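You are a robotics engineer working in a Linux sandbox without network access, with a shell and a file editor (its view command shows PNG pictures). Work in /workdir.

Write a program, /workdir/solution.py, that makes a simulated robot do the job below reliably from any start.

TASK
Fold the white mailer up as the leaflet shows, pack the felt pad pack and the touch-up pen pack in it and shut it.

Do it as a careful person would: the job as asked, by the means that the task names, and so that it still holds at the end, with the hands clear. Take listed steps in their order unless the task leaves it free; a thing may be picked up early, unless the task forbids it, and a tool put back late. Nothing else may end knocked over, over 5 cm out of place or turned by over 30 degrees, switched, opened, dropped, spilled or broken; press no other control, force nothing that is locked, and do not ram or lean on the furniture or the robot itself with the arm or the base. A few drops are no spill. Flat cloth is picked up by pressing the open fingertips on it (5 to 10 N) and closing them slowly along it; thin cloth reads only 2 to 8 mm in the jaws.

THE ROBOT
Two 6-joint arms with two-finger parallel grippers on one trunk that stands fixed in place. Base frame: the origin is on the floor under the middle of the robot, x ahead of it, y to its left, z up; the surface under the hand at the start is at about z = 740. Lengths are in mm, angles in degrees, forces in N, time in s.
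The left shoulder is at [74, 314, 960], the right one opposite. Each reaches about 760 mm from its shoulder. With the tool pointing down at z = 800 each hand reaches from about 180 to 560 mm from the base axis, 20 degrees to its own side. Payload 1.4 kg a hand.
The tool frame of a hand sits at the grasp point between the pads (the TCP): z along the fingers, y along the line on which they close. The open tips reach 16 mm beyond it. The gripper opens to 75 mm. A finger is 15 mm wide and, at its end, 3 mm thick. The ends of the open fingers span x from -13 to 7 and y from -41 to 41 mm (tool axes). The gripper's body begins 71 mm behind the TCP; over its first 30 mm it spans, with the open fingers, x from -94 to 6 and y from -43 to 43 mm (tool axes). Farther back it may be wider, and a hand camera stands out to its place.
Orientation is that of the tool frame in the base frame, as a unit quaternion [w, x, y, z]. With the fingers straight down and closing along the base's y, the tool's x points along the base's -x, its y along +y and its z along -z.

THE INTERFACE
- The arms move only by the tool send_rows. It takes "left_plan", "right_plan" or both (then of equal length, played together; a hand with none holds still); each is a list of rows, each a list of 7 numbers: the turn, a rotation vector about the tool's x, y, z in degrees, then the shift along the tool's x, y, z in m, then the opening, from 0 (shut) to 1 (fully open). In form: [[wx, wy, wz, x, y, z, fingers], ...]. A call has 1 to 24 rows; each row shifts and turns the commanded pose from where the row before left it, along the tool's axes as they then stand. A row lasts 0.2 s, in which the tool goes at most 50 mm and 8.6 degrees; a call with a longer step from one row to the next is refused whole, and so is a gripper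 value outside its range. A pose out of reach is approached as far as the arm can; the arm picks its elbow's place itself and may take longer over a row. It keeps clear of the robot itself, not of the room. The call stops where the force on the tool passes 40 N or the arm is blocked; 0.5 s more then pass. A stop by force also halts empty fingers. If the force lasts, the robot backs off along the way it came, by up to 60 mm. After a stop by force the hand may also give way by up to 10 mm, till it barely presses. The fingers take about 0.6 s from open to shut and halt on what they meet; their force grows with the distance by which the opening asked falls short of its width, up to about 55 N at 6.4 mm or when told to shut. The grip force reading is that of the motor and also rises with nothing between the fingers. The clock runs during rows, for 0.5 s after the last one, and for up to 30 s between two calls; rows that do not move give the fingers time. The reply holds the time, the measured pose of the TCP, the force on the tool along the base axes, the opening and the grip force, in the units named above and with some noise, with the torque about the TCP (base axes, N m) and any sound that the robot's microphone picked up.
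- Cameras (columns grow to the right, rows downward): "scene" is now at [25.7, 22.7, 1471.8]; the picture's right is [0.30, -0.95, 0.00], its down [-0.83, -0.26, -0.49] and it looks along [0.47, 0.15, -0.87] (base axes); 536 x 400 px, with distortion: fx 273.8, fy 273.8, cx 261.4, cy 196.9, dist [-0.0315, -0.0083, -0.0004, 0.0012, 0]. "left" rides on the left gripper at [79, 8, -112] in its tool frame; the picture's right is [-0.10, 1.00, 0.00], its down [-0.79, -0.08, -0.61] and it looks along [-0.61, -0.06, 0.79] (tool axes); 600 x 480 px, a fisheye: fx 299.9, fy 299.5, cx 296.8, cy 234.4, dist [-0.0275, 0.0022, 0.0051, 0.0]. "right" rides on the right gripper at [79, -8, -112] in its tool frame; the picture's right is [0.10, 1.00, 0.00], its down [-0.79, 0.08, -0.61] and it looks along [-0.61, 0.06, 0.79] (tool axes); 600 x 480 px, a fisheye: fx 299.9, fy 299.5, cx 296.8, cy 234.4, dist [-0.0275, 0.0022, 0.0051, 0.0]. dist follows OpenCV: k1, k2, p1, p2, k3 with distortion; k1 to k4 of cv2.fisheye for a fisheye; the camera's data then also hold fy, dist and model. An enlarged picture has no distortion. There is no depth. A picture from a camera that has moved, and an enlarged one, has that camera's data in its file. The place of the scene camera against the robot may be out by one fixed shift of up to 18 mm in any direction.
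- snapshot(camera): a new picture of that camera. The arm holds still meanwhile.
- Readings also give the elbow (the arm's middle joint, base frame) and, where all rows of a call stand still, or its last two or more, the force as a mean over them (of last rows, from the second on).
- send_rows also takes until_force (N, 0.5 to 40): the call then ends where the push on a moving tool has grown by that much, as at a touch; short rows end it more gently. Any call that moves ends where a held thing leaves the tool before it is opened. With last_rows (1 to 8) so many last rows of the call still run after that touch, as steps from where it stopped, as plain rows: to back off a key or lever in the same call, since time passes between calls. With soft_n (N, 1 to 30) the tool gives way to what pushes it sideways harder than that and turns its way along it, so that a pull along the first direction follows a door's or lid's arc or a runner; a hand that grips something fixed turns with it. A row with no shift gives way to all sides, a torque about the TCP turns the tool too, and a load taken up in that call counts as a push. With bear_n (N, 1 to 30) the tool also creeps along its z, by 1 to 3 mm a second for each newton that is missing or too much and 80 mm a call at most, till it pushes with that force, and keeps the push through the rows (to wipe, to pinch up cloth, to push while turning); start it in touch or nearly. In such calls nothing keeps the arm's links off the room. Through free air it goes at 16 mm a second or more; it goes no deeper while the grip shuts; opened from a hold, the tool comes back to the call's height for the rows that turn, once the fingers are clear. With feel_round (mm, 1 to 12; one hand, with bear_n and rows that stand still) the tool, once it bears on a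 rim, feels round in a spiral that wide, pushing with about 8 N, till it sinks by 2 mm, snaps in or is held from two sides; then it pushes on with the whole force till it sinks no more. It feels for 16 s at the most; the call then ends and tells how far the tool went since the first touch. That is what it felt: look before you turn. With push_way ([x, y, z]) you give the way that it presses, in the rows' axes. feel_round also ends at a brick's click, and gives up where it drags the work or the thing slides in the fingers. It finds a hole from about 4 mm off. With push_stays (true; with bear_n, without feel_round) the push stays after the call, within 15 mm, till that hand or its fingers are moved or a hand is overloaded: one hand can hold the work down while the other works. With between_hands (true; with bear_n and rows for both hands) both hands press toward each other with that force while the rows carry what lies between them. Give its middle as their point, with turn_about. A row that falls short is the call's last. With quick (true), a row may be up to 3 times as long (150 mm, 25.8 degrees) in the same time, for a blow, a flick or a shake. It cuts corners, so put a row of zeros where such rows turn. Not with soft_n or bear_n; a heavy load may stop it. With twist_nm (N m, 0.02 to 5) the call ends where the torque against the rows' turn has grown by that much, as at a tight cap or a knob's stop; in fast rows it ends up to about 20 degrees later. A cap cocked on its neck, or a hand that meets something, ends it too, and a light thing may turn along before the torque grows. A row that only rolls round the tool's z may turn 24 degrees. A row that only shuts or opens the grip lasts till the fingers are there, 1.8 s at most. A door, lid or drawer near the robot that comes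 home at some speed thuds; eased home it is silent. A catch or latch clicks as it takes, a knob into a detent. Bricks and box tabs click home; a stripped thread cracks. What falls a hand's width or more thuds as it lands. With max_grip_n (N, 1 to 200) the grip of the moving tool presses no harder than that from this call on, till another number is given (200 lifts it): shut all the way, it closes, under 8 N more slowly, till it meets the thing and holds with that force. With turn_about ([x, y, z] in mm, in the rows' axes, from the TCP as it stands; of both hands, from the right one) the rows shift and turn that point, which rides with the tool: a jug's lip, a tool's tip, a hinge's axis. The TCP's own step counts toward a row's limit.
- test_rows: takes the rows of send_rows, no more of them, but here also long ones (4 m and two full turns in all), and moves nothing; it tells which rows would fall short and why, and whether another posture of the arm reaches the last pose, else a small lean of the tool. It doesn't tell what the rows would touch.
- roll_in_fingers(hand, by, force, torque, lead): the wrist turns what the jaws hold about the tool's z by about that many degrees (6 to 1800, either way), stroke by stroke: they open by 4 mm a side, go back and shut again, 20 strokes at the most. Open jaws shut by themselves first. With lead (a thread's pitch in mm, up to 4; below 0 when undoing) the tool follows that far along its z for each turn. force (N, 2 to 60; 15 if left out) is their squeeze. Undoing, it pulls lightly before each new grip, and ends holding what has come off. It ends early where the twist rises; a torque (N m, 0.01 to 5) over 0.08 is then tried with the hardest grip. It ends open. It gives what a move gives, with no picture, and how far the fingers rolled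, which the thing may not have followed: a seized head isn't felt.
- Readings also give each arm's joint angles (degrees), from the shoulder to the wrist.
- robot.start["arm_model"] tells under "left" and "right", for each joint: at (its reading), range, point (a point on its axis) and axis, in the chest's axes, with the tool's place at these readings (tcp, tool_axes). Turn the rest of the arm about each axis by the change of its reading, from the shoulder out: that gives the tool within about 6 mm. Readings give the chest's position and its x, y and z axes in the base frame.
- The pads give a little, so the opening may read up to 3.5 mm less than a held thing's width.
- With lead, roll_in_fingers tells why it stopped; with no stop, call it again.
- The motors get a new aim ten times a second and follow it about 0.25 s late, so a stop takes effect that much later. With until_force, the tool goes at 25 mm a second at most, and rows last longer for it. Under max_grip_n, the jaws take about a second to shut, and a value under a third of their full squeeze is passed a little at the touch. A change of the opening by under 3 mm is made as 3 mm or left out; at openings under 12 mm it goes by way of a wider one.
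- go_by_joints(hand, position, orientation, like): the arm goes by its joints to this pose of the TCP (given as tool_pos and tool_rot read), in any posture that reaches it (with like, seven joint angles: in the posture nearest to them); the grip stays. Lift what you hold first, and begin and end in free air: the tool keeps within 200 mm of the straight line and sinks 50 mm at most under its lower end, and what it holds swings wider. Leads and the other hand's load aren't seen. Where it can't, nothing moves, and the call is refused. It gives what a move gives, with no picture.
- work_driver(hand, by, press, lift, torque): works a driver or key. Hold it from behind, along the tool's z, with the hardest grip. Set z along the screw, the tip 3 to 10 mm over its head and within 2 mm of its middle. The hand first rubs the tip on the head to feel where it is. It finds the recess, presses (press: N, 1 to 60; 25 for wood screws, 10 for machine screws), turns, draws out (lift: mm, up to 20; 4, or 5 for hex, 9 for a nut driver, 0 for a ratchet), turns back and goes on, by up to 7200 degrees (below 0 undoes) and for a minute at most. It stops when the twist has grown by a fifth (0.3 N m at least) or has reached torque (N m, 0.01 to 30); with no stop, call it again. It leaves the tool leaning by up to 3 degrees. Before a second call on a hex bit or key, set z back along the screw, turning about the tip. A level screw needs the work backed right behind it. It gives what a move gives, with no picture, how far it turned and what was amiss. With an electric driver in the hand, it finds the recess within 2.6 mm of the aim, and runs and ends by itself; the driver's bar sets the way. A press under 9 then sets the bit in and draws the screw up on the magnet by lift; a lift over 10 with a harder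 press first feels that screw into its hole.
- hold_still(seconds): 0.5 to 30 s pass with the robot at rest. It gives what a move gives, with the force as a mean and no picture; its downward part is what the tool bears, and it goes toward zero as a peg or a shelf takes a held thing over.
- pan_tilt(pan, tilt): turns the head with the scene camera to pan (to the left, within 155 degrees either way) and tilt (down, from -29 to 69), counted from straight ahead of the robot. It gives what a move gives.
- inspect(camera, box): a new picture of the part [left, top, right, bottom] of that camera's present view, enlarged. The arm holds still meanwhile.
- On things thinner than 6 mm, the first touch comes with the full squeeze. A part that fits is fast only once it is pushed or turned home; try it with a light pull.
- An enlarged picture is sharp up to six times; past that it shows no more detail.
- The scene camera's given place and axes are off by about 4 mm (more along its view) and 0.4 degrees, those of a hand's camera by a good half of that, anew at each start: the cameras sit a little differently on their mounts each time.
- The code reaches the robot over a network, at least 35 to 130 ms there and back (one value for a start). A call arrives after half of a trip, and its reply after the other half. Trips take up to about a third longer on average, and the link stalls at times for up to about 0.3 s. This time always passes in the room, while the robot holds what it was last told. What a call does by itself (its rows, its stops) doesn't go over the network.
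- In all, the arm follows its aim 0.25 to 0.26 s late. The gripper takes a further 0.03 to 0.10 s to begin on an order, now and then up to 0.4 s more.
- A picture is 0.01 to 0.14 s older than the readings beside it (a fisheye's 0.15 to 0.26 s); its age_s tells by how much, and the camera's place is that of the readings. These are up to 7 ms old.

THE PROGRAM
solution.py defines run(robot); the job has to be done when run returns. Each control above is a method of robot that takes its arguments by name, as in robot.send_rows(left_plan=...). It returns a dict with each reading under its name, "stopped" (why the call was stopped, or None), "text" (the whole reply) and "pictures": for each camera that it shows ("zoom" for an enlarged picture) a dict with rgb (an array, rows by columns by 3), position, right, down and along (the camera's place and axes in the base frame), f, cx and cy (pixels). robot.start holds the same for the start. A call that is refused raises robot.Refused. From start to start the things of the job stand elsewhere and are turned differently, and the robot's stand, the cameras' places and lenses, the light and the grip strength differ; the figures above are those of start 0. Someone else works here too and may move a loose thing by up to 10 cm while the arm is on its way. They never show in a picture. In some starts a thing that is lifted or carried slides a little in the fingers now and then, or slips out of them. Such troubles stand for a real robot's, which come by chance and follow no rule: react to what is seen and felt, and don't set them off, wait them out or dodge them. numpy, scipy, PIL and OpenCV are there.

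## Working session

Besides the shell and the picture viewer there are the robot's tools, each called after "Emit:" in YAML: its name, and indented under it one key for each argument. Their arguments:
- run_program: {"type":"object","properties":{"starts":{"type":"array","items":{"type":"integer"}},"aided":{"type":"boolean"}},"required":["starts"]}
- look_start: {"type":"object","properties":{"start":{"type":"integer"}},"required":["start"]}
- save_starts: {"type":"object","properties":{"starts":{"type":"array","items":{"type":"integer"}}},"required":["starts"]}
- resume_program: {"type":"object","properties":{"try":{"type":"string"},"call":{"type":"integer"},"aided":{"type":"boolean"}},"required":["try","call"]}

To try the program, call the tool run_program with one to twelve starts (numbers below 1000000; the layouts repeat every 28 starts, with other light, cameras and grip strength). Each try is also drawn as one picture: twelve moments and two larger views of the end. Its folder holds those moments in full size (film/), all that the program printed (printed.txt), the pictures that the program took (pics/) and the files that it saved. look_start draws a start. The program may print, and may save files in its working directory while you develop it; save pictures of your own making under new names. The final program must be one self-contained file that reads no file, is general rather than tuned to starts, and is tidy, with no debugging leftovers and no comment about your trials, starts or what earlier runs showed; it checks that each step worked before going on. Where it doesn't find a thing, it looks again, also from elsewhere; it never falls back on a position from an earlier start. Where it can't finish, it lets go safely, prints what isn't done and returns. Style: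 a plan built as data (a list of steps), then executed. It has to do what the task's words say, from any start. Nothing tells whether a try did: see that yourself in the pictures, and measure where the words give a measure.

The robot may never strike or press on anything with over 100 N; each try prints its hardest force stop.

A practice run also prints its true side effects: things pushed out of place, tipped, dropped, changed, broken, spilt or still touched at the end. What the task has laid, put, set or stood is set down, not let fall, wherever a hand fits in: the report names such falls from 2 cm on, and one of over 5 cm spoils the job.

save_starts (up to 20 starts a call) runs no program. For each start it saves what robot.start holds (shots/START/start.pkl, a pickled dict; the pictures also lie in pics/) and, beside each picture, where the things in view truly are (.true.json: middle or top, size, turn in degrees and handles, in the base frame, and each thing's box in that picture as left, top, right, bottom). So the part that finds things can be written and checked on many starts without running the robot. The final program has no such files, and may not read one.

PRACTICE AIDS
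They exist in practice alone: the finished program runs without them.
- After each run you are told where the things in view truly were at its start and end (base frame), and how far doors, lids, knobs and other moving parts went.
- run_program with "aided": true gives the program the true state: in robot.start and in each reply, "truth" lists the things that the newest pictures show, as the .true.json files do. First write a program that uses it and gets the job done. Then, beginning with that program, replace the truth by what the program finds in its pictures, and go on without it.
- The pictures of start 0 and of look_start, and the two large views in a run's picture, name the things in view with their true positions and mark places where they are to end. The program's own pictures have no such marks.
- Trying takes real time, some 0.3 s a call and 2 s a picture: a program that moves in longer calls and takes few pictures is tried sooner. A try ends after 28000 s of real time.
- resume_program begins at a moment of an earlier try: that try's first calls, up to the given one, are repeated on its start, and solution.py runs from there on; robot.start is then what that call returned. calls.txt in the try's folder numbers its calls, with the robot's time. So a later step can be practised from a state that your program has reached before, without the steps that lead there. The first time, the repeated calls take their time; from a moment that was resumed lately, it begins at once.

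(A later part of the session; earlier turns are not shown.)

```bash
cd /workdir/dev; cat geo.py arm.py
```

```text
import heapq
import itertools
import re
import numpy as np
import cv2
from scipy.ndimage import map_coordinates
from scipy.optimize import least_squares, nnls
from scipy.spatial.transform import Rotation

HANDS = ('left', 'right')
X, Y, Z = np.eye(3)
DOWN = np.diag([-1., 1., -1.])


# ---------------------------------------------------------------- geometry
def rot(axis, deg):
    axis = np.asarray(axis, float)
    return turn(axis / np.linalg.norm(axis) * deg)


def turn(vec):
    """Rotation matrix of a rotation vector in degrees."""
    return cv2.Rodrigues(np.radians(np.asarray(vec, float)))[0]


def turn_of(R):
    return np.degrees(Rotation.from_matrix(R).as_rotvec())


def pose(p=(0, 0, 0), R=None):
    T = np.eye(4)
    T[:3, 3] = p
    if R is not None:
        T[:3, :3] = R
    return T


def inv(T):
    return pose(-T[:3, :3].T @ T[:3, 3], T[:3, :3].T)


def at(T, P):
    return np.asarray(P, float) @ T[:3, :3].T + T[:3, 3]


def hinge(point, axis, deg):
    R = rot(axis, deg)
    return pose(point - R @ point, R)


def unit(v):
    v = np.asarray(v, float)
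    return v / (np.linalg.norm(v, axis=-1, keepdims=True) + 1e-12)


def wrap(deg):
    return (deg + 180) % 360 - 180


def along(t, keys, *values):
    """Each list of values, interpolated at t."""
    return [np.interp(t, keys, v) for v in values]


def gap(A, B):
    """Shift (mm) and turn (degrees), in base axes, that lead from pose A to pose B."""
    return B[:3, 3] - A[:3, 3], turn_of(B[:3, :3] @ A[:3, :3].T)


def blend(A, B, t):
    d, w = gap(A, B)
    return pose(A[:3, 3] + d * t, turn(w * t) @ A[:3, :3])


def nudge(T, v):
    """Pose T shifted by v[:3] and turned about its own origin by v[3:], in base axes."""
    return pose(T[:3, 3] + v[:3], turn(v[3:]) @ T[:3, :3])


def tool(azimuth, dip, roll=0):
    """Fingers pointing along an azimuth, dipped below level; at roll 0 the camera is underneath."""
    return rot([0, 0, 1], azimuth) @ rot([0, 1, 0], dip - 90) @ DOWN @ rot([0, 0, 1], roll)


# ---------------------------------------------------------------- the mailer
# Its frame lies in the middle of the floor panel: x toward the lid, y to the left, z up.
CARD = 3.0


def mailer_panels():
    """name: (parent, point on the crease, crease axis, outline of the flat panel)"""
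    def both(half):
        return half + [(x, -y) for x, y in half[::-1]]
    ear = [(54.5, 89.5), (54.5, 133), (58, 136.6), (91.5, 136.6), (106, 111.5), (107.2, 89.5)]
    wing = [(112, 81), (113.3, 90), (116.5, 98), (122.8, 107), (135, 118), (153.5, 130.3), (184.5, 130.3),
            (202, 81)]
    inner = [(48.7, 158), (46, 212.9), (9.5, 212.9), (8, 215.7)]
    panels = {
        'floor': (None, (0, 0), (0, 1), both([(-51.5, 93), (51.5, 93)])),
        'front': ('floor', (-51.5, 0), (0, 1), both([(-98.4, 0), (-99.9, 5.5), (-103.9, 9.5), (-109.4, 11),
                                                     (-109.4, 90.1), (-51.5, 90.1)])[:-1]),
        'back': ('floor', (51.5, 0), (0, -1), both([(51.5, 90.1), (109.5, 90.1)])),
        'lid': ('back', (109.5, 0), (0, -1), both([(109.5, 82.4), (208.4, 82.4)])),
        'tuck': ('lid', (208.4, 0), (0, -1), both([(208.4, 77.1), (238, 77.1), (246, 75.5), (253.5, 71),
                                                   (258.2, 63.5), (259.8, 55)])),
    }
    for side, s in (('left ', 1), ('right ', -1)):
        for name, parent, y, outline in (
                ('front ear', 'front', 89.5, [(-x, y) for x, y in ear]),
                ('back ear', 'back', 89.5, ear),
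                ('wing', 'lid', 81, wing),
                ('outer', 'floor', 93, [(-53, 93), (-53, 151), (53, 151), (53, 93)]),
                ('top', side + 'outer', 151, [(-49, 151), (-48.7, 158), (48.7, 158), (49, 151)]),
                ('inner', side + 'top', 158, inner + [(-x, y) for x, y in inner[::-1]])):
            panels[side + name] = (parent, (0, s * y), (s, 0), [(u, s * v) for u, v in outline])
    out = {}
    for name, (parent, point, axis, outline) in panels.items():
        outline = np.array(outline, float)
        if cv2.contourArea(outline.astype('f4'), True) < 0:
            outline = outline[::-1]
        out[name] = (parent, np.array([*point, 0.]), np.array([*axis, 0.]), outline)
    return out


PANELS = mailer_panels()
CREASES = [name for name in PANELS if name != 'floor']


def panel_poses(T, folds):
    """Pose of each panel's flat coordinates, for the floor's pose T and the folds in degrees."""
    poses = {'floor': T}
    for name in CREASES:
        parent, point, axis, _ = PANELS[name]
        poses[name] = poses[parent] @ hinge(point, axis, folds.get(name, 0))
    return poses


def edge_samples(step=4.0):
    """Points along the cut edges: (panel, place in the flat blank, outward normal)."""
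    samples = []
    loops = [(name, p[3]) for name, p in PANELS.items()]
    loops += [('floor', np.array([(-10.8, y - 2.2), (-10.8, y + 2.2), (10.8, y + 2.2), (10.8, y - 2.2)]))
              for y in (-86.2, 86.2)]
    for k, (name, loop) in enumerate(loops):
        for a, b in zip(loop, np.roll(loop, -1, 0)):
            length = np.linalg.norm(b - a)
            if length < 4:
                continue
            normal = np.array([b[1] - a[1], a[0] - b[0]]) / length
            n = max(1, round(length / step))
            for t in (np.arange(n) + .5) / n:
                p = a + (b - a) * t
                joined = k < len(PANELS) and any(
                    cv2.pointPolygonTest(other[3].astype('f4'), tuple(p + normal * .7), False) >= 0
                    for other in PANELS.values())
                if not joined:
                    samples.append((list(PANELS).index(name), (*p, 0), (*normal, 0)))
    return [np.array(column) for column in zip(*samples)]


EDGE_PANEL, EDGE_POINT, EDGE_NORMAL = edge_samples()


# ---------------------------------------------------------------- cameras
def camera_pose(pic):
    return pose(pic['position'], Rotation.from_matrix(np.c_[pic['right'], pic['down'], pic['along']]).as_matrix())


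def project(pic, C, P):
    """Pixels of base points P in a picture whose camera stands at pose C."""
    x, y, z = np.moveaxis(at(inv(C), P), -1, 0)
    if pic.get('model') == 'fisheye':
        r = np.hypot(x, y) + 1e-9
        t = np.arctan2(r, z)
        k = pic['dist']
        g = t * (1 + k[0] * t ** 2 + k[1] * t ** 4 + k[2] * t ** 6 + k[3] * t ** 8) / r
        x, y = x * g, y * g
    else:
        z = np.maximum(z, 1)
        x, y = x / z, y / z
        if 'dist' in pic:
            k1, k2, p1, p2, k3 = pic['dist']
            r2 = np.minimum(x * x + y * y, 2.5)
            g = 1 + k1 * r2 + k2 * r2 ** 2 + k3 * r2 ** 3
            x, y = x * g + 2 * p1 * x * y + p2 * (r2 + 2 * x * x), y * g + p1 * (r2 + 2 * y * y) + 2 * p2 * x * y
    return np.stack([x * pic['f'] + pic['cx'], y * pic.get('fy', pic['f']) + pic['cy']], -1)


def rays(pic, C, uv):
    """Unit directions, in base axes, of the pixels uv."""
    uv = np.asarray(uv, float).reshape(-1, 1, 2)
    K = np.array([[pic['f'], 0, pic['cx']], [0, pic.get('fy', pic['f']), pic['cy']], [0, 0, 1]])
    undo = cv2.fisheye.undistortPoints if pic.get('model') == 'fisheye' else cv2.undistortPoints
    xy = undo(uv, K, np.array(pic.get('dist', [0.] * 5), float))[:, 0]
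    return unit(np.c_[xy, np.ones(len(xy))]) @ C[:3, :3].T


def on_level(pic, C, uv, z):
    d = rays(pic, C, uv)
    return C[:3, 3] + d * ((z - C[2, 3]) / d[:, 2:])


def sample(image, uv):
    return map_coordinates(image, [uv[..., 1], uv[..., 0]], order=1, mode='nearest')


# ---------------------------------------------------------------- the arms
JOINTS = [0, 1, 3, 4, 5, 6]
TIP = 16.0
OPENING = 75.0


class Trouble(Exception):
    """A step did not work."""


class Arm:
    """One arm: its joints, what was last commanded, and how its true pose differs from its readings."""
    # Joint offsets, sag per N m, and the shift of the arm's foot: expected values and spreads.
    USUAL = np.array([0, 0, 0, 0, 0, 0, .08, .5, 1, 0, 0, 0])
    SPREAD = np.array([1.5, 2.5, 3, 4, 3, 3, .1, .3, .7, 9, 9, 7])
    STIFFNESS = np.array([4, 6, 3.7, .3, .28, .15])  # N m per degree

    def __init__(self, name, start):
        model = start['arm_model'][name]
        self.name, self.side = name, 1 if name == 'left' else -1
        self.chest = pose(start['chest position'])
        self.zero, self.range, self.points, self.axes = (
            np.array(model[key], float)[JOINTS] for key in ('at', 'range', 'point', 'axis'))
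        self.axes = unit(self.axes)
        self.home = pose(model['tcp'], Rotation.from_matrix(np.array(model['tool_axes']).T).as_matrix())
        self.errors = self.USUAL.copy()
        self.sightings = []
        self.read(start)
        self.local_q, self.local = self.q, np.zeros(6)
        self.mount = inv(self.reading) @ camera_pose(start['pictures'][name])
        self.grip = self.width
        self.let_be()

    def let_be(self):
        self.command, self.command_q, self.goal_q, self.push = self.reading, self.q, self.q, np.zeros(3)

    def read(self, reply):
        w, *xyz = reply[self.name + '_tool_rot']
        self.reading = pose(reply[self.name + '_tool_pos'], Rotation.from_quat([*xyz, w]).as_matrix())
        self.q = np.array(reply[self.name + '_joint angles'], float)[JOINTS]
        self.width = reply[self.name + '_gripper_width']
        self.force = np.array(reply[self.name + '_force'])

    def chain(self, q):
        """Tool pose, and each joint's axis and point, at the joint angles q."""
        T, axes, points = self.chest, [], []
        for angle, point, axis in zip(q - self.zero, self.points, self.axes):
            axes.append(T[:3, :3] @ axis)
            points.append(at(T, point))
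            T = T @ hinge(point, axis, angle)
        return T @ self.home, np.array(axes), np.array(points)

    def true_chain(self, q, errors=None):
        near = np.exp(-np.sum(((q - self.local_q) / [25, 25, 40, 40, 40, 70]) ** 2)) if errors is None else 0
        errors = self.errors if errors is None else errors
        T, axes, points = self.chain(q)
        centres = np.r_[(points[1:4] + points[2:5]) / 2, points[5:], [at(T, [-44, 0, -85])]]
        weights = np.array([11.8, 8.8, 4.4, 3.9, 6.9])
        q = q + errors[:6]
        for j in (1, 2, 3):
            lever = weights[j - 1:] @ (centres[j - 1:] - points[j]) / 1000
            q[j] += errors[5 + j] * (lever[0] * axes[j, 1] - lever[1] * axes[j, 0])
        T, axes, points = self.chain(q)
        return nudge(pose(errors[9:]) @ T, self.local * near), axes, points + errors[9:]

    def truly(self, q, reading, errors=None):
        return self.true_chain(q, errors)[0] @ inv(self.chain(q)[0]) @ reading

    @property
    def now(self):
        return self.truly(self.q, self.reading)

    @property
    def goal(self):
        return self.true_chain(self.goal_q)[0]

    def give(self, q, push):
        """How far the soft joints must be commanded beyond q for the fingertips to exert this force."""
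        T, axes, points = self.chain(q)
        return np.cross(axes, at(T, [0, 0, TIP]) - points) @ push / 1000 / self.STIFFNESS

    def solve(self, T, q, chain=None):
        """Joint readings near q that put the tool truly at T, and how far (mm) they miss it."""
        q = q.copy()
        for _ in range(25):
            here, axes, points = (chain or self.true_chain)(q)
            d, w = gap(here, T)
            miss = np.r_[d, w * 2]
            if np.linalg.norm(miss) < .03:
                break
            J = np.r_[np.radians(np.cross(axes, here[:3, 3] - points)).T, axes.T * 2]
            step = np.linalg.solve(J.T @ J + .02 * np.eye(6), J.T @ miss)
            q = np.clip(q + step * min(1, 20 / np.abs(step).max()), self.range[:, 0] + 1, self.range[:, 1] - 1)
        return q, np.linalg.norm(miss)

    def postures(self, poses):
        """Joint readings that take the tool through these poses, as far as they are within reach."""
        q, miss = self.solve(poses[0], np.array([10., 40, 100, 0, 80, 0]))
        if miss > 1:
            q = np.r_[q[:5], -.8 * q[5]]
        for T in poses:
            q, miss = self.solve(T, q)
            if miss > 1:
                return
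            yield q

    def margin(self, q):
        """Degrees to the nearest stop of a joint, or to a stretched elbow."""
        return (np.abs(self.range - q[:, None]).min(1) - [0, 0, 15, 0, 0, 0]).min()

    def learn(self, camera, weight=1.0):
        """Take in where the hand's camera truly stood at the present readings."""
        self.sightings.append((self.q, self.reading, camera @ inv(self.mount), weight))

        def misfit(x):
            rows = [(x - self.USUAL) / self.SPREAD]
            for q, reading, seen, w in self.sightings:
                d, t = gap(self.truly(q, reading, x), seen)
                rows.append(np.r_[d / .9, t / .3] * w)
            return np.concatenate(rows)
        self.errors = least_squares(misfit, self.errors, x_scale=self.SPREAD, loss='soft_l1', f_scale=2,
                                    max_nfev=6).x
        self.local_q = self.q
        self.local = .8 * np.concatenate(gap(self.truly(self.q, self.reading, self.errors), self.sightings[-1][2]))


class Rig:
    """Both arms, moved along waypoints given as true poses."""

    def __init__(self, robot):
        self.robot = robot
        self.arms = {name: Arm(name, robot.start) for name in HANDS}
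        self.left, self.right = self.arms['left'], self.arms['right']
        self.reply, self.heard = robot.start, set()

    def call(self, control, **arguments):
        self.reply = getattr(self.robot, control)(**arguments)
        self.heard.update(re.findall(r'\w+', self.reply.get('heard', '')))
        if 'left_tool_pos' in self.reply:
            for arm in self.arms.values():
                arm.read(self.reply)
        return self.reply

    def note(self, *_):
        pass

    def move(self, paths, speed=20.0, spin=6.0, rest=0, **options):
        """paths: for each moving arm a list of waypoints. A waypoint is a pose, an opening in mm, a force in N
        (as a list) that the fingertips are to exert, a tuple of these, or None."""
        track = {arm: [(arm.goal, arm.grip, arm.push)] for arm in paths}
        for k in range(max(map(len, paths.values()))):
            ends, n = {}, 1
            for arm, path in paths.items():
                T, grip, push = before = track[arm][-1]
                item = path[k] if k < len(path) else None
                for part in item if isinstance(item, tuple) else (item,):
                    if isinstance(part, np.ndarray):
                        T = part
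                    elif isinstance(part, list):
                        push = np.array(part, float)
                    elif isinstance(part, (int, float)):
                        grip = part
                ends[arm] = T, grip, push
                d, w = gap(before[0], T)
                n = max(n, np.linalg.norm(d) / speed, np.linalg.norm(w) / spin, abs(grip - before[1]) / 25,
                        np.linalg.norm(push - before[2]) / 5)
            n = int(np.ceil(n - 1e-3))
            self.note(paths, k, n)
            for arm in paths:
                (A, a, f), (B, b, g) = track[arm][-1], ends[arm]
                track[arm] += [(blend(A, B, t), a + (b - a) * t, f + (g - f) * t) for t in np.arange(1, n + 1) / n]
        plans = {}
        for arm, steps in track.items():
            q, plans[arm] = arm.goal_q, []
            for T, grip, push in steps[1:] + steps[-1:] * rest:
                q, miss = arm.solve(T, q)
                if miss > 4:
                    raise Trouble(f'the {arm.name} arm does not reach {T[:3, 3].round()} (joints {q.round()})')
                plans[arm].append((q, grip, push))
        return self.play(plans, **options)

    def travel(self, routes, **options):
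        """Go through free air by the joints, which never runs into their stops.
        routes: for each moving arm a list of joint readings."""
        plans = {}
        for arm, route in routes.items():
            corners = np.array([arm.goal_q, *route])
            rows = np.r_[0, np.abs(np.diff(corners, axis=0) / [3, 3, 3.5, 5, 5, 6]).max(1).cumsum()]
            plans[arm] = corners, rows
        n = int(max(rows[-1] for _, rows in plans.values())) + 1
        self.note({}, 0, n)
        return self.play({arm: [(np.array(along(rows[-1] * k / n, rows, *corners.T)), arm.grip, np.zeros(3))
                                for k in range(1, n + 1)] for arm, (corners, rows) in plans.items()}, **options)

    def settle(self):
        """Wait till the arms are at rest."""
        for _ in range(4):
            before = {arm: arm.q for arm in self.arms.values()}
            if all(np.abs(arm.goal_q - q).max() < 1.5 for arm, q in before.items()):
                return
            self.call('hold_still', seconds=.6)
            if all(np.abs(arm.q - q).max() < .15 for arm, q in before.items()):
                return

    def snapshot(self, arm):
        self.settle()
        return self.call('snapshot', camera=arm.name)['pictures'][arm.name]

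    def play(self, plans, carrying=False, **options):
        """Send lists of (joint readings, opening, force), one row each. Tells why it stopped, if it did."""
        while any(plans.values()):
            rows = {}
            for arm, plan in plans.items():
                rows[arm.name + '_plan'] = []
                for arm.goal_q, arm.grip, arm.push in plan[:24]:
                    arm.command_q = arm.goal_q + arm.give(arm.goal_q, arm.push)
                    T = arm.chain(arm.command_q)[0]
                    d, w = gap(arm.command, T)
                    T = blend(arm.command, T, 1 / max(1, np.linalg.norm(d) / 49, np.linalg.norm(w) / 8.5))
                    step, arm.command = inv(arm.command) @ T, T
                    row = [*turn_of(step[:3, :3]), *step[:3, 3] / 1000, np.clip(arm.grip / OPENING, 0, 1)]
                    rows[arm.name + '_plan'].append([float(v) for v in row])
            reply, done = self.call('send_rows', **rows, **options), 24
            stopped = reply['stopped'] or next((reply[key] for key in reply if 'out of reach' in key), None)
            if stopped:
                for arm in plans:
                    arm.let_be()
                if carrying or 'left the tool' not in stopped:
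                    return stopped
                done = min(int(re.search(r'row (\d+)', stopped).group(1)), min(map(len, plans.values())) - 1)
            plans = {arm: plan[done:] for arm, plan in plans.items()}
        return None
```

```bash
cd /workdir/dev; cat aided.py mk.py exp.py dry.py dbg.py util.py mont.py body.py
```

```text
DATA=[]
def _record(self,view,tag):
    r=self.rig.reply; th=truth(r); self.true_folds.update({k:t['now'] for k,t in th.items() if 'now' in t}); self.true=true_box(r,self.true)
    DATA.append(dict(call=self.rig.calls,step=self.step,tag=tag,folds=dict(self.true_folds),seen=[k for k in th if k in PANELS],box=self.gauge@self.true,prior=(self.box,dict(self.folds)),levelling=self.eyes.levelling,wood=self.eyes.whole.wood,
        arms={n:(a.true_chain(a.q),a.width) for n,a in self.rig.arms.items()},packs={k:(t['centre'],t['yaw'],t.get('tilt')) for k,t in th.items() if k[-4:]=='pack'},gauge=self.gauge))
    pickle.dump(DATA,open('data.pkl','wb'))
def _zoom(self,tag):
    poses=panel_poses(self.box,{**self.folds,**self.true_folds}); view=self.eyes.zoom(np.concatenate([at(poses[n],EDGE_POINT[EDGE_PANEL==k]) for k,n in enumerate(PANELS)])); _record(self,view,tag); return view
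def _log(self,tag,pic=False):
    if pic and PICS: _zoom(self,tag)
    o=' '.join(f"{a.name[0]}{at(inv(self.box)@a.now,END).round().astype(int)}w{a.width:.0f}" for a in self.rig.moved if at(a.now,END)[2]<920)
    line=f"  {self.rig.calls} {tag}: {news(self)} | {o}"; LOG.append(line); open('log.txt','w').write('\n'.join(LOG))
    if VERBOSE: print(line)
LOG=[]
def news(self):
    now=fine(self.rig.reply).split(); seen=SEEN.copy(); SEEN.update({re.match('[a-z]+=|.',w).group():w for w in now})
    return ' '.join(w for w in now if w not in seen.values())
SEEN={}
_play=Rig.play
def _played(self,plans,**k):
    self.moved=list(plans); return _play(self,plans,**k)
Rig.play=_played
def brief(f): return ' '.join(f"{''.join(w[0] for w in k.split()) if ' ' in k else k}={v:.0f}" for k,v in f.items() if abs(v)>1.5)
def _look(self):
    _zoom(self,'look'); self.folds.update(self.true_folds); self.box=self.gauge@self.true
    LOG.append(f'  look {self.box[:2,3]} {heading(self.box):.1f} {brief(self.folds)}')
Job.log,Job.look=_log,_look
_find=Bench.find_blank
def _found(self,level=False):
    _find(self,level); self.true=true_box(self.rig.reply); old=getattr(self,'gauge',None); self.gauge=self.box@inv(self.true)
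    LOG.append(f'  blank {self.box[:2,3]} {heading(self.box):.1f} off {gap(self.true,self.box)[0]} {gap(self.true,self.box)[1][2]:.1f}')
Bench.find_blank=_found
_sight=Bench.sight
def _sighted(self,a,**k):
    self.rig.settle(); N=a.now; ok=_sight(self,a,**k); LOG.append(f'  sight {a.name} {ok} {gap(N,a.now)[0]} {gap(N,a.now)[1]}'); return ok
Bench.sight=_sighted
_call=Rig.call
def _counted(self,c,**k):
    self.calls+=1; r=_call(self,c,**k)
    extra={k for k in set(r)-KNOWN if not any(w in k for w in('stops so far','stopped in','joints allow','mean force','times; it','taken'))}
    if extra or r.get('stopped'): LOG.append(f"    {self.calls} {({k:str(r[k])[:80] for k in extra})} {r.get('stopped')}")
    return r
KNOWN={h+k for h in HANDS for k in('_tool_pos','_tool_rot','_force','_moment','_gripper_width','_grasp_force','_joint angles','_elbow')}|{'time','text','stopped','pictures','truth','chest position','chest axes','head pan, tilt'}
Rig.call=_counted; Rig.calls=0; Rig.moved=[]
def dump(job):
    e=job.eyes
    return {'arms':{n:a.__dict__ for n,a in job.rig.arms.items()},'job':{k:v for k,v in job.__dict__.items() if k not in('rig','left','right','eyes')},
            'eyes':e and ({k:v for k,v in e.whole.pic.items() if k!='rgb'},e.levelling,e.whole.wood),'calls':job.rig.calls}
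def restore(robot,st):
    job=Job.__new__(Job); rig=job.rig=Rig.__new__(Rig); rig.robot=robot; rig.reply=robot.start; rig.arms={}; rig.heard=set(); rig.moved=[]
    for n,d in st['arms'].items(): rig.arms[n]=Arm.__new__(Arm); rig.arms[n].__dict__.update(d)
    job.left=rig.left=rig.arms['left']; job.right=rig.right=rig.arms['right']; job.__dict__.update(st['job']); rig.calls=st['calls']
    e=job.eyes=Eyes.__new__(Eyes); pic,e.levelling,wood=st['eyes']; e.rig=rig; e.whole=e.view({**pic,'rgb':np.full((400,536,3),200,'u1')},wood)
    return job
def run(robot):
    if STATE: job=restore(robot,pickle.loads(zlib.decompress(base64.b64decode(STATE))))
    else: job=Job(robot); job.true_folds={}
    try:
        for k,(name,*args) in list(enumerate(PLAN))[FIRST:LAST]:
            pickle.dump(dump(job),open(f'state{k}.pkl','wb')); LOG.append(f'== {k} {name} {args} call {job.rig.calls}'); job.step=k
            if name=='park':
                job.find_pack(args[0],job.rig.arms[args[1]]); LOG.append(f'  pack {job.packs[args[0]][:2,3]}')
                if job.parked(args[0]): continue
            getattr(job,name)(*[job.rig.arms.get(a,a) for a in args])
            if name=='survey': LOG.append(f'  edge {job.edge} leaflet {job.leaflet} place {job.place[:2,3]}')
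        pickle.dump(dump(job),open(f'state{k+1}.pkl','wb'))
    except Trouble as e: print('TROUBLE',k,name,e); LOG.append(f'TROUBLE {e}'); job.log('end',True)
    finally: open('log.txt','w').write('\n'.join(LOG))
    print('end call',job.rig.calls,brief(job.folds))
"""mk.py [run number] [first step] [last step] [state]: build the aided practice program"""
import sys,glob,base64,zlib,pickle
a=sys.argv[1:]; run=a[0] if a else '-'; first=int(a[1]) if len(a)>1 else 0; last=int(a[2]) if len(a)>2 else 99
st=''
if run!='-':
    f=glob.glob(f'/workdir/runs/0{run.replace(".","_start")}{"" if "." in run else "_*"}/state{a[3] if len(a)>3 else first}.pkl')[0]; raw=open(f,'rb').read(); st=base64.b64encode(zlib.compress(raw)).decode(); print(f.split('/')[-2],'call',pickle.loads(raw)['calls'])
s=''.join(open(f'/workdir/dev/{n}.py').read() for n in('geo','arm','flat','see','dbg','push','prep','ops','aided'))+f'STATE={st!r}; FIRST={first}; LAST={last}; VERBOSE=False; PICS=True\n'
open('/workdir/solution.py','w').write(s); compile(s,'s','exec')

def experiment(self):
    arm=self.right; holder=self.left
    self.unpress(arm); self.press(holder, -10, 140, tool(-68, 50), 14); self.log('held',True); end=1
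    self.go(arm, self.way(arm, [end * 85, 185, 75], tool(-75, 45, 20), grip=0), self.ear_way(arm, end, -35, 70, ear=-12), self.ear_way(arm, end, -35, ear=-12)); self.log('at',True)
    for a in range(-20,181,25):
        self.go(arm, self.ear_way(arm, end, a, force=1.5), speed=8); self.log(f'{a} {arm.force}',True)
Job.experiment=experiment; PLAN[FIRST]=('experiment',); LAST=FIRST+1; VERBOSE=True
"""dry.py first last [x y yaw] [s:start] [p:rows] [l:limit]: clearances along the plan, offline"""
import sys,pickle,inspect,json,numpy as np,cv2,body
exec(''.join(open(f'/workdir/dev/{n}.py').read() for n in('geo','arm','flat','see','push')))
for n in('prep','ops'): exec(compile(open(f'/workdir/dev/{n}.py').read(),n,'exec'))
np.set_printoptions(precision=0,suppress=True,linewidth=170)
opt=lambda k,d:([v[2:] for v in sys.argv[1:] if v[:2]==k+':']+[d])[0]
a=[v for v in sys.argv[1:] if ':' not in v]; first,last=int(a[0]),int(a[1]); cx,cy,yaw=map(float,a[2:5]) if len(a)>2 else(440,20,0)
want=[int(k) for k in opt('p','-1').split(',')]; LIM=float(opt('l',6)); S=opt('s',None)
exec(opt('x','pass'))
class Robot: start=pickle.load(open(f'/workdir/shots/{S or 6}/start.pkl','rb'))
job=Job(Robot); job.box=job.place=on_table(cx,cy,yaw); job.leaflet=np.array([cx+90,cy-195]); job.edge=200; state={'tilt':0.}; queue=[]; row=0; step=-1; ims=[]; LOW=[]
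job.packs={'felt pad pack':on_table(cx-20,cy-405,40,748.5),'pen pack':on_table(cx-20,cy+405,70,748.5)}
if S:
    th={t['name']:t for c in('left','right','scene') for t in json.load(open(f'/workdir/shots/{S}/pics/000_{c}.true.json'))['things']}
    job.box=on_table(*th['white mailer']['centre'][:2],th['white mailer']['yaw']+90)
    job.packs={k:on_table(*th[n]['centre'][:2],th[n]['yaw'],748.5) for k,n in(('felt pad pack',)*2,('pen pack','touch-up pen pack'))}
    pic=Robot.start['pictures']['scene']; v=View(pic,camera_pose(pic)); job.edge=spot_table_edge(v); job.leaflet=spot_leaflet(v,job.box,job.edge)
    job.leaflet=np.array([job.edge+300.,-110])
    while off_leaflet(job.leaflet,at(job.box,EDGE_POINT))<40 and job.leaflet[0]<job.edge+400: job.leaflet+=[5,-10]
    if S=='10': job.leaflet=np.array([544,-107.])
    job.place=on_table(np.median([job.edge+128,440,job.leaflet[0]-100]),max(20,job.leaflet[1]+195)); print('START',S,'edge',job.edge,'leaflet',job.leaflet,'place',job.place[:2,3])
HP='tip finger carriage body motor lug cam stalk'.split()
ROOM=[('chest',body.Hull(body.cube((-70,125),(-230,230),(860,915))),np.eye(4)),('plate',body.Hull(body.cube((-70,125),(-420,420),(880,905))),np.eye(4)),
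      ('leaflet',body.Hull(np.array([(x,y,z) for y in(0,-420) for x,z in((0,0),(134,265),(193,0))],float)),pose([*job.leaflet,740]))]
def note(self,paths,k,n):
    new={}
    for p in paths.values():
        if k<len(p) and isinstance(p[k],tuple): new.update(next((v for v in p[k] if isinstance(v,dict)),{}))
    old=dict(state); state.update(new)
    queue.extend({key:old.get(key,0)+(v-old.get(key,0))*t for key,v in state.items()} for t in np.arange(1,n+1)/n)
def play(self,plans,**kw):
    global row
    near={}; n=max(map(len,plans.values())); r0=row; margin=(99,'')
    for i in range(n):
        for a,p in plans.items(): a.goal_q,a.grip,a.push=p[i]; a.q=a.goal_q; a.reading=a.chain(a.q)[0]; a.width=a.grip if a.grip or not HELD.get(a) else PACKS[HELD[a]][1]
        st=dict(queue[min(i,len(queue)-1)]); row+=1
        if not first<=step<=last: continue
        B=job.box
        if st['tilt']: B=B@hinge(np.array([51.5,0,0]),Y,st['tilt']); st['back']=max(st['tilt'],st.get('back',0))
        ps={a:body.parts(a,a.goal_q,a.width) for a in self.arms.values()}
        for a,T in REL.items(): ps[a].append(('pack',PK[HELD[a]],a.goal@T))
        d=body.vs_parts(*ps.values(),36); d={k:v-(8 if all(n.rstrip('+-') in HP for n in k) else 28) for k,v in d.items()}
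        d={('L'+k[0],'R'+k[1]):v for k,v in d.items()}
        for a in ps:
            if a not in plans and not any(queue[0].get(k)!=queue[-1].get(k) for k in queue[-1]): continue
            e={**body.vs_box(ps[a],B,st,LIM),**body.vs_table(ps[a]),**body.vs_parts([p for p in ps[a] if p[0]!='upper'],ROOM+[(k[:3],PK[k],T) for k,T in job.packs.items() if k!=HELD.get(a)],20)}
            d.update({(a.name[0].upper()+m,t):v for (m,t),v in e.items() if not((m[:3]=='tip' and t not in('leaflet','fel','pen') and PLAN[step][0]!='pack_in' or m in('pack','tip+','tip-') and t in('table','floor')) and v>-2.5)})
            m=np.minimum(a.q-a.range[:,0],a.range[:,1]-a.q); margin=min(margin,(m.min(),f'{a.name[0]}J{m.argmin()+1}'))
        for k,v in d.items():
            if v<LIM and v<near.get(k,(99,))[0]: near[k]=(v,row)
        if row in want:
            it=body.scene(B,st,*ps.values())+[(PK[k],T,(0,200,0)) for k,T in job.packs.items() if k not in HELD.values()]; ims.append(np.hstack([body.draw(it,az,el,job.box[:3,3]+[0,0,70],1.0,(500,380)) for az,el in((180,12),(180,90),(110,15))])); cv2.putText(ims[-1],str(row),(3,15),0,.5,0)
    queue.clear()
    best={}
    for (m,t),(v,r) in sorted(near.items(),key=lambda t:t[1]): best.setdefault((m[0],t.rstrip('+-')),f'{m}/{t}:{v:.0f}@{r}')
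    if near or margin[0]<5: print(f'   {[f.filename[0]+str(f.lineno) for f in inspect.stack() if f.filename in("ops","prep")][-1]} rows {r0+1}-{row}:',' '.join(list(best.values())[:5]),f'{margin[1]} margin {margin[0]:.0f}' if margin[0]<5 else '')
HELD,REL={},{}; PK={k:body.Hull(body.cube(*[(-v/2,v/2) for v in s])) for k,s in PACKS.items()}
Rig.note,Rig.play=note,play; Rig.call=lambda *a,**k:{}
Arm.now=property(lambda a:a.goal); Job.sight=lambda s,a,**k:a.sightings.append(0) or True
Job.find_blank=lambda s,*a,**k:s.clear_view(); Job.survey=lambda s:s.clear_view(); Job.find_pack=lambda s,n,a:s.packs[n]; Job.pack_in_hand_view=lambda s,a,n:s.packs[n]
_take,_stroke,_pull=Job.take,Pusher.plan,Job.pull_in
def take(s,a,n,w): HELD[a]=n; way=_take(s,a,n,w); REL[a]=inv(a.goal)@s.packs[n]; return way
def pull(s,a,p): print('   pull in'); _pull(s,a,p); s.packs[HELD[a]]=pose(-90*unit((p[:3,3]-a.points[0])*[1,1,0]))@p
def stroke(s,B,G):
    import time; t=time.time(); p=_stroke(s,B,G); n=len(p[job.left])-2
    job.next=next(r[n] for r,m,h in s.strokes(B,G,min(25,s.room(B)-2,s.room(G)-2)) if len(r)>n and all(np.allclose(tips_at(h[a][1][n+1],h[a][0]),p[a][-1]) for a in p))
    print('   stroke to',job.next[:2,3],round(heading(job.next)),'e%d'%min(job.ease(a,[raised(q[0],50),*q,raised(q[-1],60)]) for a,q in p.items()),'%.0fs'%(time.time()-t)); return p
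def log(s,tag,*a):
    if tag[:6]=='stroke': s.box=s.next
    if tag=='shove': s.packs['pen pack']=pose([-27,0,0])@s.packs['pen pack']
    if tag in('down','set'):
        for arm in list(REL): T=arm.goal@REL.pop(arm); s.packs[HELD[arm]]=on_table(*T[:2,3],heading(T),748.5+3*(tag=='set')); 
Job.take,Pusher.plan,Job.log,Job.pull_in=take,stroke,log,pull
Job.look=lambda s:s.folds.update({k:v for k,v in state.items() if k!='tilt'})
try:
    for step,(name,*args) in list(enumerate(PLAN))[:last+1]:
        if step<first and step in(1,4,5)+(2,3)*(not S): continue
        if step>=first and not S: print(step,name,args,'row',row)
        HELD.clear()
        if name=='park' and job.parked(args[0]): continue
        getattr(job,name)(*[job.rig.arms.get(a,a) for a in args])
        pass
except Trouble as e: print('TROUBLE',e,[f.filename+str(f.lineno) for f in inspect.trace() if f.filename in('ops','prep')])
if ims: cv2.imwrite('/tmp/m.png',np.vstack(ims))


import pickle, time, base64, zlib
np.set_printoptions(precision=1, suppress=True, linewidth=170)
NAMES={'front wall':'front','back wall':'back','lid':'lid','tuck flap':'tuck',**{s+a:s+b for s in('left ','right ') for a,b in(('front ear','front ear'),('back ear','back ear'),('lid wing','wing'),('outer wall','outer'),('wall top','top'),('inner wall','inner'))}}
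def truth(r):
    return {NAMES.get(k,k):t for t in r.get('truth',[]) for k in[t['name'].replace('white mailer ','')]}
def true_box(r,old=None):
    th=truth(r)
    if 'white mailer' not in th: return old
    m=th['white mailer']; nm={'front':(-51.5,0),'back':(51.5,0),'left outer':(0,93),'right outer':(0,-93)}
    A=[(v,th[k]['pivot'][:2]) for k,v in nm.items() if k in th]+[((0,0),m['centre'][:2])]
    x=least_squares(lambda x:np.r_[np.ravel([at(pose([x[0],x[1],0],rot([0,0,1],x[2])),[*a,0])[:2]-b for a,b in A]),x[2]-m['yaw']-90],[*m['centre'][:2],m['yaw']+90]).x
    return pose([*x[:2],741.4],rot([0,0,1],x[2]))
def fine(r):
    th=truth(r); m=th.get('white mailer',{})
    return ' '.join(f"{''.join(w[0] for w in k.split()) if ' ' in k else k}={t['now']:.0f}" for k,t in sorted(th.items()) if 'now' in t and abs(t['now'])>1.5)+(f" @{m['centre'][0]:.0f},{m['centre'][1]:.0f},{m['centre'][2]:.0f} y{m['yaw']+90:.0f} t{m['tilt']}" if m else '')
import numpy as np, cv2, json
def load(f):
    c=json.load(open(f[:-4]+'.json')); c={k:(np.array(v) if isinstance(v,list) else v) for k,v in c.items()}
    c['rgb']=cv2.imread(f)[:,:,::-1].copy(); return c
def proj(c,P):
    P=np.asarray(P,float)-c['position']; z=P@c['along']; x=P@c['right']/z; y=P@c['down']/z
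    if c.get('model')=='fisheye':
        X=P@c['right'];Y=P@c['down'];r=np.hypot(X,Y)+1e-9; t=np.arctan2(r,z); k=c['dist']
        td=t*(1+k[0]*t**2+k[1]*t**4+k[2]*t**6+k[3]*t**8); x=X/r*td; y=Y/r*td
    elif c.get('model')=='radial':
        k1,k2,p1,p2,k3=c['dist']; r2=x*x+y*y; g=1+k1*r2+k2*r2**2+k3*r2**3
        x,y=x*g+2*p1*x*y+p2*(r2+2*x*x),y*g+p1*(r2+2*y*y)+2*p2*x*y
    return np.stack([x*c['f']+c['cx'],y*c.get('fy',c['f'])+c['cy']],-1)
def rect(c,o,ex,ey,xr,yr,s):
    X,Y=np.meshgrid(np.arange(xr[0]*s,xr[1]*s)/s,np.arange(yr[1]*s,yr[0]*s,-1)/s)
    uv=proj(c,np.array(o)+X[...,None]*ex+Y[...,None]*ey).astype(np.float32)
    return cv2.remap(c['rgb'],uv[...,0],uv[...,1],cv2.INTER_CUBIC)
def grid(im,xr,yr,s,step=10):
    im=im.copy(); ov=im.copy()
    for x in range(int(np.ceil(xr[0]/step))*step,xr[1],step):
        u=int((x-xr[0])*s); cv2.line(ov,(u,0),(u,im.shape[0]),(255,0,0) if x%50==0 else (0,120,255),1)
        if x%(2*step)==0: cv2.putText(im,str(x),(u+1,10),0,.35,(255,255,0),1);cv2.putText(ov,str(x),(u+1,10),0,.35,(255,255,0),1)
    for y in range(int(np.ceil(yr[0]/step))*step,yr[1],step):
        v=int((yr[1]-y)*s); cv2.line(ov,(0,v),(im.shape[1],v),(255,0,0) if y%50==0 else (0,120,255),1)
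        if y%(2*step)==0: cv2.putText(im,str(y),(0,v-1),0,.35,(255,255,0),1);cv2.putText(ov,str(y),(0,v-1),0,.35,(255,255,0),1)
    return cv2.addWeighted(im,.65,ov,.35,0)
def save(im,f='/tmp/m.png'): cv2.imwrite(f,im[:,:,::-1])
import sys,glob
from PIL import Image, ImageDraw
def mont(files,cols=3,out='/tmp/m.png',scale=1.0):
    ims=[Image.open(f).convert('RGB') for f in files]
    w=int(max(i.width for i in ims)*scale); h=int(max(i.height for i in ims)*scale)
    W=Image.new('RGB',(w*min(cols,len(ims)),h*((len(ims)+cols-1)//cols)))
    for k,(im,f) in enumerate(zip(ims,files)):
        im=im.resize((int(im.width*scale),int(im.height*scale)),Image.LANCZOS)
        ImageDraw.Draw(im).text((3,3),f.split('/')[-1],fill=(255,0,0)); W.paste(im,((k%cols)*w,(k//cols)*h))
    W.save(out)
if __name__=='__main__':
    mont(sys.argv[3:],int(sys.argv[1]),scale=float(sys.argv[2]))
"""Offline design tool: convex parts of the arms, clearances, drawing."""
import numpy as np, cv2
from scipy.spatial import ConvexHull,cKDTree
from geo import *
def cube(x,y,z): return np.array(list(itertools.product(x,y,z)),float)
def cyl(a,b,r,n=10):
    a,b=np.array(a,float),np.array(b,float); d=unit(b-a); u=unit(np.cross(d,[.3,.5,.8])); v=np.cross(d,u)
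    ring=np.array([u*np.cos(t)+v*np.sin(t) for t in np.arange(n)*2*np.pi/n])*r/np.cos(np.pi/n)**.5
    return np.r_[a+ring,b+ring]
class Hull:
    def __init__(s,V):
        h=ConvexHull(V); s.V=V; eq=np.unique(h.equations.round(4),axis=0); s.N,s.d=eq[:,:3],eq[:,3]
        s.faces=[]
        for n,d in zip(s.N,s.d):
            P=V[np.abs(V@n+d)<.05]
            if len(P)<3: continue
            c=P.mean(0); u=unit(P[0]-c); v=np.cross(n,u); s.faces.append((P[np.argsort(np.arctan2((P-c)@v,(P-c)@u))],n))
        pts=[V]
        for P,n in s.faces:
            for a,b in zip(P,np.roll(P,-1,0)):
                k=int(np.linalg.norm(a-b)/6)+1; pts.append(a+(b-a)*np.arange(k)[:,None]/k)
        s.P=np.unique(np.concatenate(pts).round(1),axis=0); s.tree=cKDTree(s.P); s.c=V.mean(0); s.r=np.linalg.norm(V-s.c,axis=1).max()
    def sd(s,P): return (P@s.N.T+s.d).max(1)
def finger(sg):
    m=np.array([1,sg,1])
    a=np.array([[6,0,16],[-6,0,16],[6,3,16],[-6,3,16],[6,0,-20],[-30,0,-20],[6,10,-20],[-12,15,-20],[-30,5,-20]],float)
    b=np.array([[6,0,-20],[-30,0,-20],[6,10,-20],[-12,15,-20],[-30,5,-20],[6,0,-56],[6,22,-56],[-30,26,-56],[-86,0,-52],[-86,12,-56]],float)
    return Hull(a*m),Hull(b*m),Hull(cube((-90,6),(0,26),(-54,-71))*m)
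FING={s:finger(s) for s in(1,-1)}
BODY=Hull(cube((-94,6),(-43,43),(-71,-90))); MOT=Hull(cyl((-44,0,-90),(-44,0,-195),29)); LUG=Hull(cube((-90,-70),(-14,14),(-88,-112)))
CAM={s:Hull(np.r_[(cube((-12,12),(-12,12),(-22,2))@rot([0,1,0],-38).T)+[79,8*s,-112]]) for s in(1,-1)}
STALK={s:Hull(cyl((-15,0,-122),(85,8*s,-122),6,4)) for s in(1,-1)}
M5=Hull(cyl((0,0,30),(0,0,97),30)); BR=Hull(cube((-30,70),(-32,32),(22,45))); J4=Hull(cube((40,100),(-34,34),(-30,40)))
_c={}
def bar(L,r):
    k=(round(L),r)
    if k not in _c: _c[k]=Hull(cyl((0,0,0),(0,0,k[0]),r,8))
    return _c[k]
def frame(p,z,x=(.3,.5,.8)):
    z=unit(z); y=unit(np.cross(z,x)); return pose(p,np.c_[np.cross(y,z),y,z])
def parts(arm,q,w,chain=None):
    T,ax,pt=(chain or arm.true_chain)(q); s=arm.side; out=[]
    for sg in(1,-1):
        F=T@pose([0,sg*w/2,0])
        out+=[(n+'+-'[sg<0],h,F) for n,h in zip(('tip','finger','carriage'),FING[sg])]
    out+=[('body',BODY,T),('motor',MOT,T),('lug',LUG,T),('cam',CAM[s],T),('stalk',STALK[s],T)]
    W=at(T,[-44,0,-166]); F=frame(W,pt[4]-W,pt[3]-W)
    out+=[('m5',M5,F),('bracket',BR,F),('j4',J4,F)]
    d=pt[3]-pt[2]; d-=ax[2]*(d@ax[2]); up=unit(np.cross(ax[2],d)); up*=np.sign(up@(pt[2]-pt[1])); e=pt[3]-d+up*60
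    for n,a,b,r in(('fore',pt[3],e,36),('upper',pt[2],pt[1],45)): out.append((n,bar(np.linalg.norm(b-a),r),frame(a,b-a)))
    return out
def slab(name):
    o=PANELS[name][3]; o=o.astype('f4')
    lo,hi=o.min(0),o.max(0); G=np.array([(x,y) for x in np.arange(lo[0]+1,hi[0],5) for y in np.arange(lo[1]+1,hi[1],5) if cv2.pointPolygonTest(o,(float(x),float(y)),False)>0]).reshape(-1,2)
    E=np.concatenate([a+(b-a)*np.arange(int(np.linalg.norm(a-b)/2)+1)[:,None]/(int(np.linalg.norm(a-b)/2)+1) for a,b in zip(o,np.roll(o,-1,0))])
    P=np.r_[G,E]; return np.c_[P,np.zeros(len(P))],Hull(np.r_[np.c_[o,np.full(len(o),1.5)],np.c_[o,np.full(len(o),-1.5)]].astype(float))
SLAB={n:slab(n) for n in PANELS}
def vs_box(ps,B,folds,lim=25):
    out={}
    for n,T in panel_poses(B,folds).items():
        P,H=SLAB[n]; c=at(T,H.c)
        for m,h,F in ps:
            if np.linalg.norm(c-at(F,h.c))>H.r+h.r+lim: continue
            X=inv(F)@T; d=min(h.sd(at(X,P)).min()-1.5,H.sd(at(inv(X),h.P)).min())
            if d<lim: out[m,n]=d
    return out
def vs_parts(pa,pb,lim=40):
    out={}
    for m,h,F in pa:
        for n,g,G in pb:
            if np.linalg.norm(at(G,g.c)-at(F,h.c))>g.r+h.r+lim: continue
            X=inv(F)@G; d=min(h.sd(at(X,g.P)).min(),g.sd(at(inv(X),h.P)).min())
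            if 0<d<lim: d=max(d,min(d*2.5,h.tree.query(at(X,g.P))[0].min()-4))
            if d<lim: out[m,n]=d
    return out
def vs_table(ps,lim=25):
    return {(m,'table'):d for m,h,F in ps for d in[at(F,h.V)[:,2].min()-740] if d<lim}
def worst(d,k=4): return ' '.join(f'{a}/{b}:{v:.0f}' for (a,b),v in sorted(d.items(),key=lambda t:t[1])[:k])
def draw(items,eye_az,eye_el,centre,scale=1.2,size=(520,420)):
    """items: (hull, pose, colour); z-buffered orthographic view"""
    d=-np.array([np.cos(np.radians(eye_el))*np.cos(np.radians(eye_az)),np.cos(np.radians(eye_el))*np.sin(np.radians(eye_az)),np.sin(np.radians(eye_el))])
    r=unit(np.cross(d,[0,0,1])) if abs(eye_el)<89 else np.array([0,-1.,0]); dn=np.cross(d,r); M=np.array([r,dn,d])
    im=np.full((size[1],size[0],3),(150,185,215),'u1'); Z=np.full(im.shape[:2],1e9); X,Y=np.meshgrid(np.arange(size[0]),np.arange(size[1]))
    for h,T,col in items:
        for P,n in h.faces:
            n=M@T[:3,:3]@n
            if n[2]>-.02: continue
            Q=(at(T,P)-centre)@M.T*scale+[size[0]/2,size[1]/2,0]
            x0,y0=np.maximum(Q[:,:2].min(0).astype(int)-1,0); x1,y1=np.minimum(Q[:,:2].max(0).astype(int)+2,size)
            if x1<=x0 or y1<=y0: continue
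            m=np.zeros((y1-y0,x1-x0),'u1'); U=(Q[:,:2]-[x0,y0]).round().astype('i4'); cv2.fillPoly(m,[U],1); cv2.polylines(m,[U],True,2)
            z=np.clip(Q[0,2]-(n[0]*(X[y0:y1,x0:x1]-Q[0,0])+n[1]*(Y[y0:y1,x0:x1]-Q[0,1]))/n[2],Q[:,2].min(),Q[:,2].max())
            ok=(m>0)&(z<Z[y0:y1,x0:x1]); Z[y0:y1,x0:x1][ok]=z[ok]
            c=np.array(col)*(.55+.45*abs(n@unit([.3,.6,.75]))); sub=im[y0:y1,x0:x1]; sub[ok]=c; sub[ok&(m==2)]=c*.6
    return im
def scene(B,folds,*arms):
    it=[(SLAB[n][1],T,(255,255,255)) for n,T in panel_poses(B,folds).items()]
    for ps,col in zip(arms,((230,140,90),(90,110,230))): it+=[(h,F,col) for m,h,F in ps if m!='upper']
    return it
```

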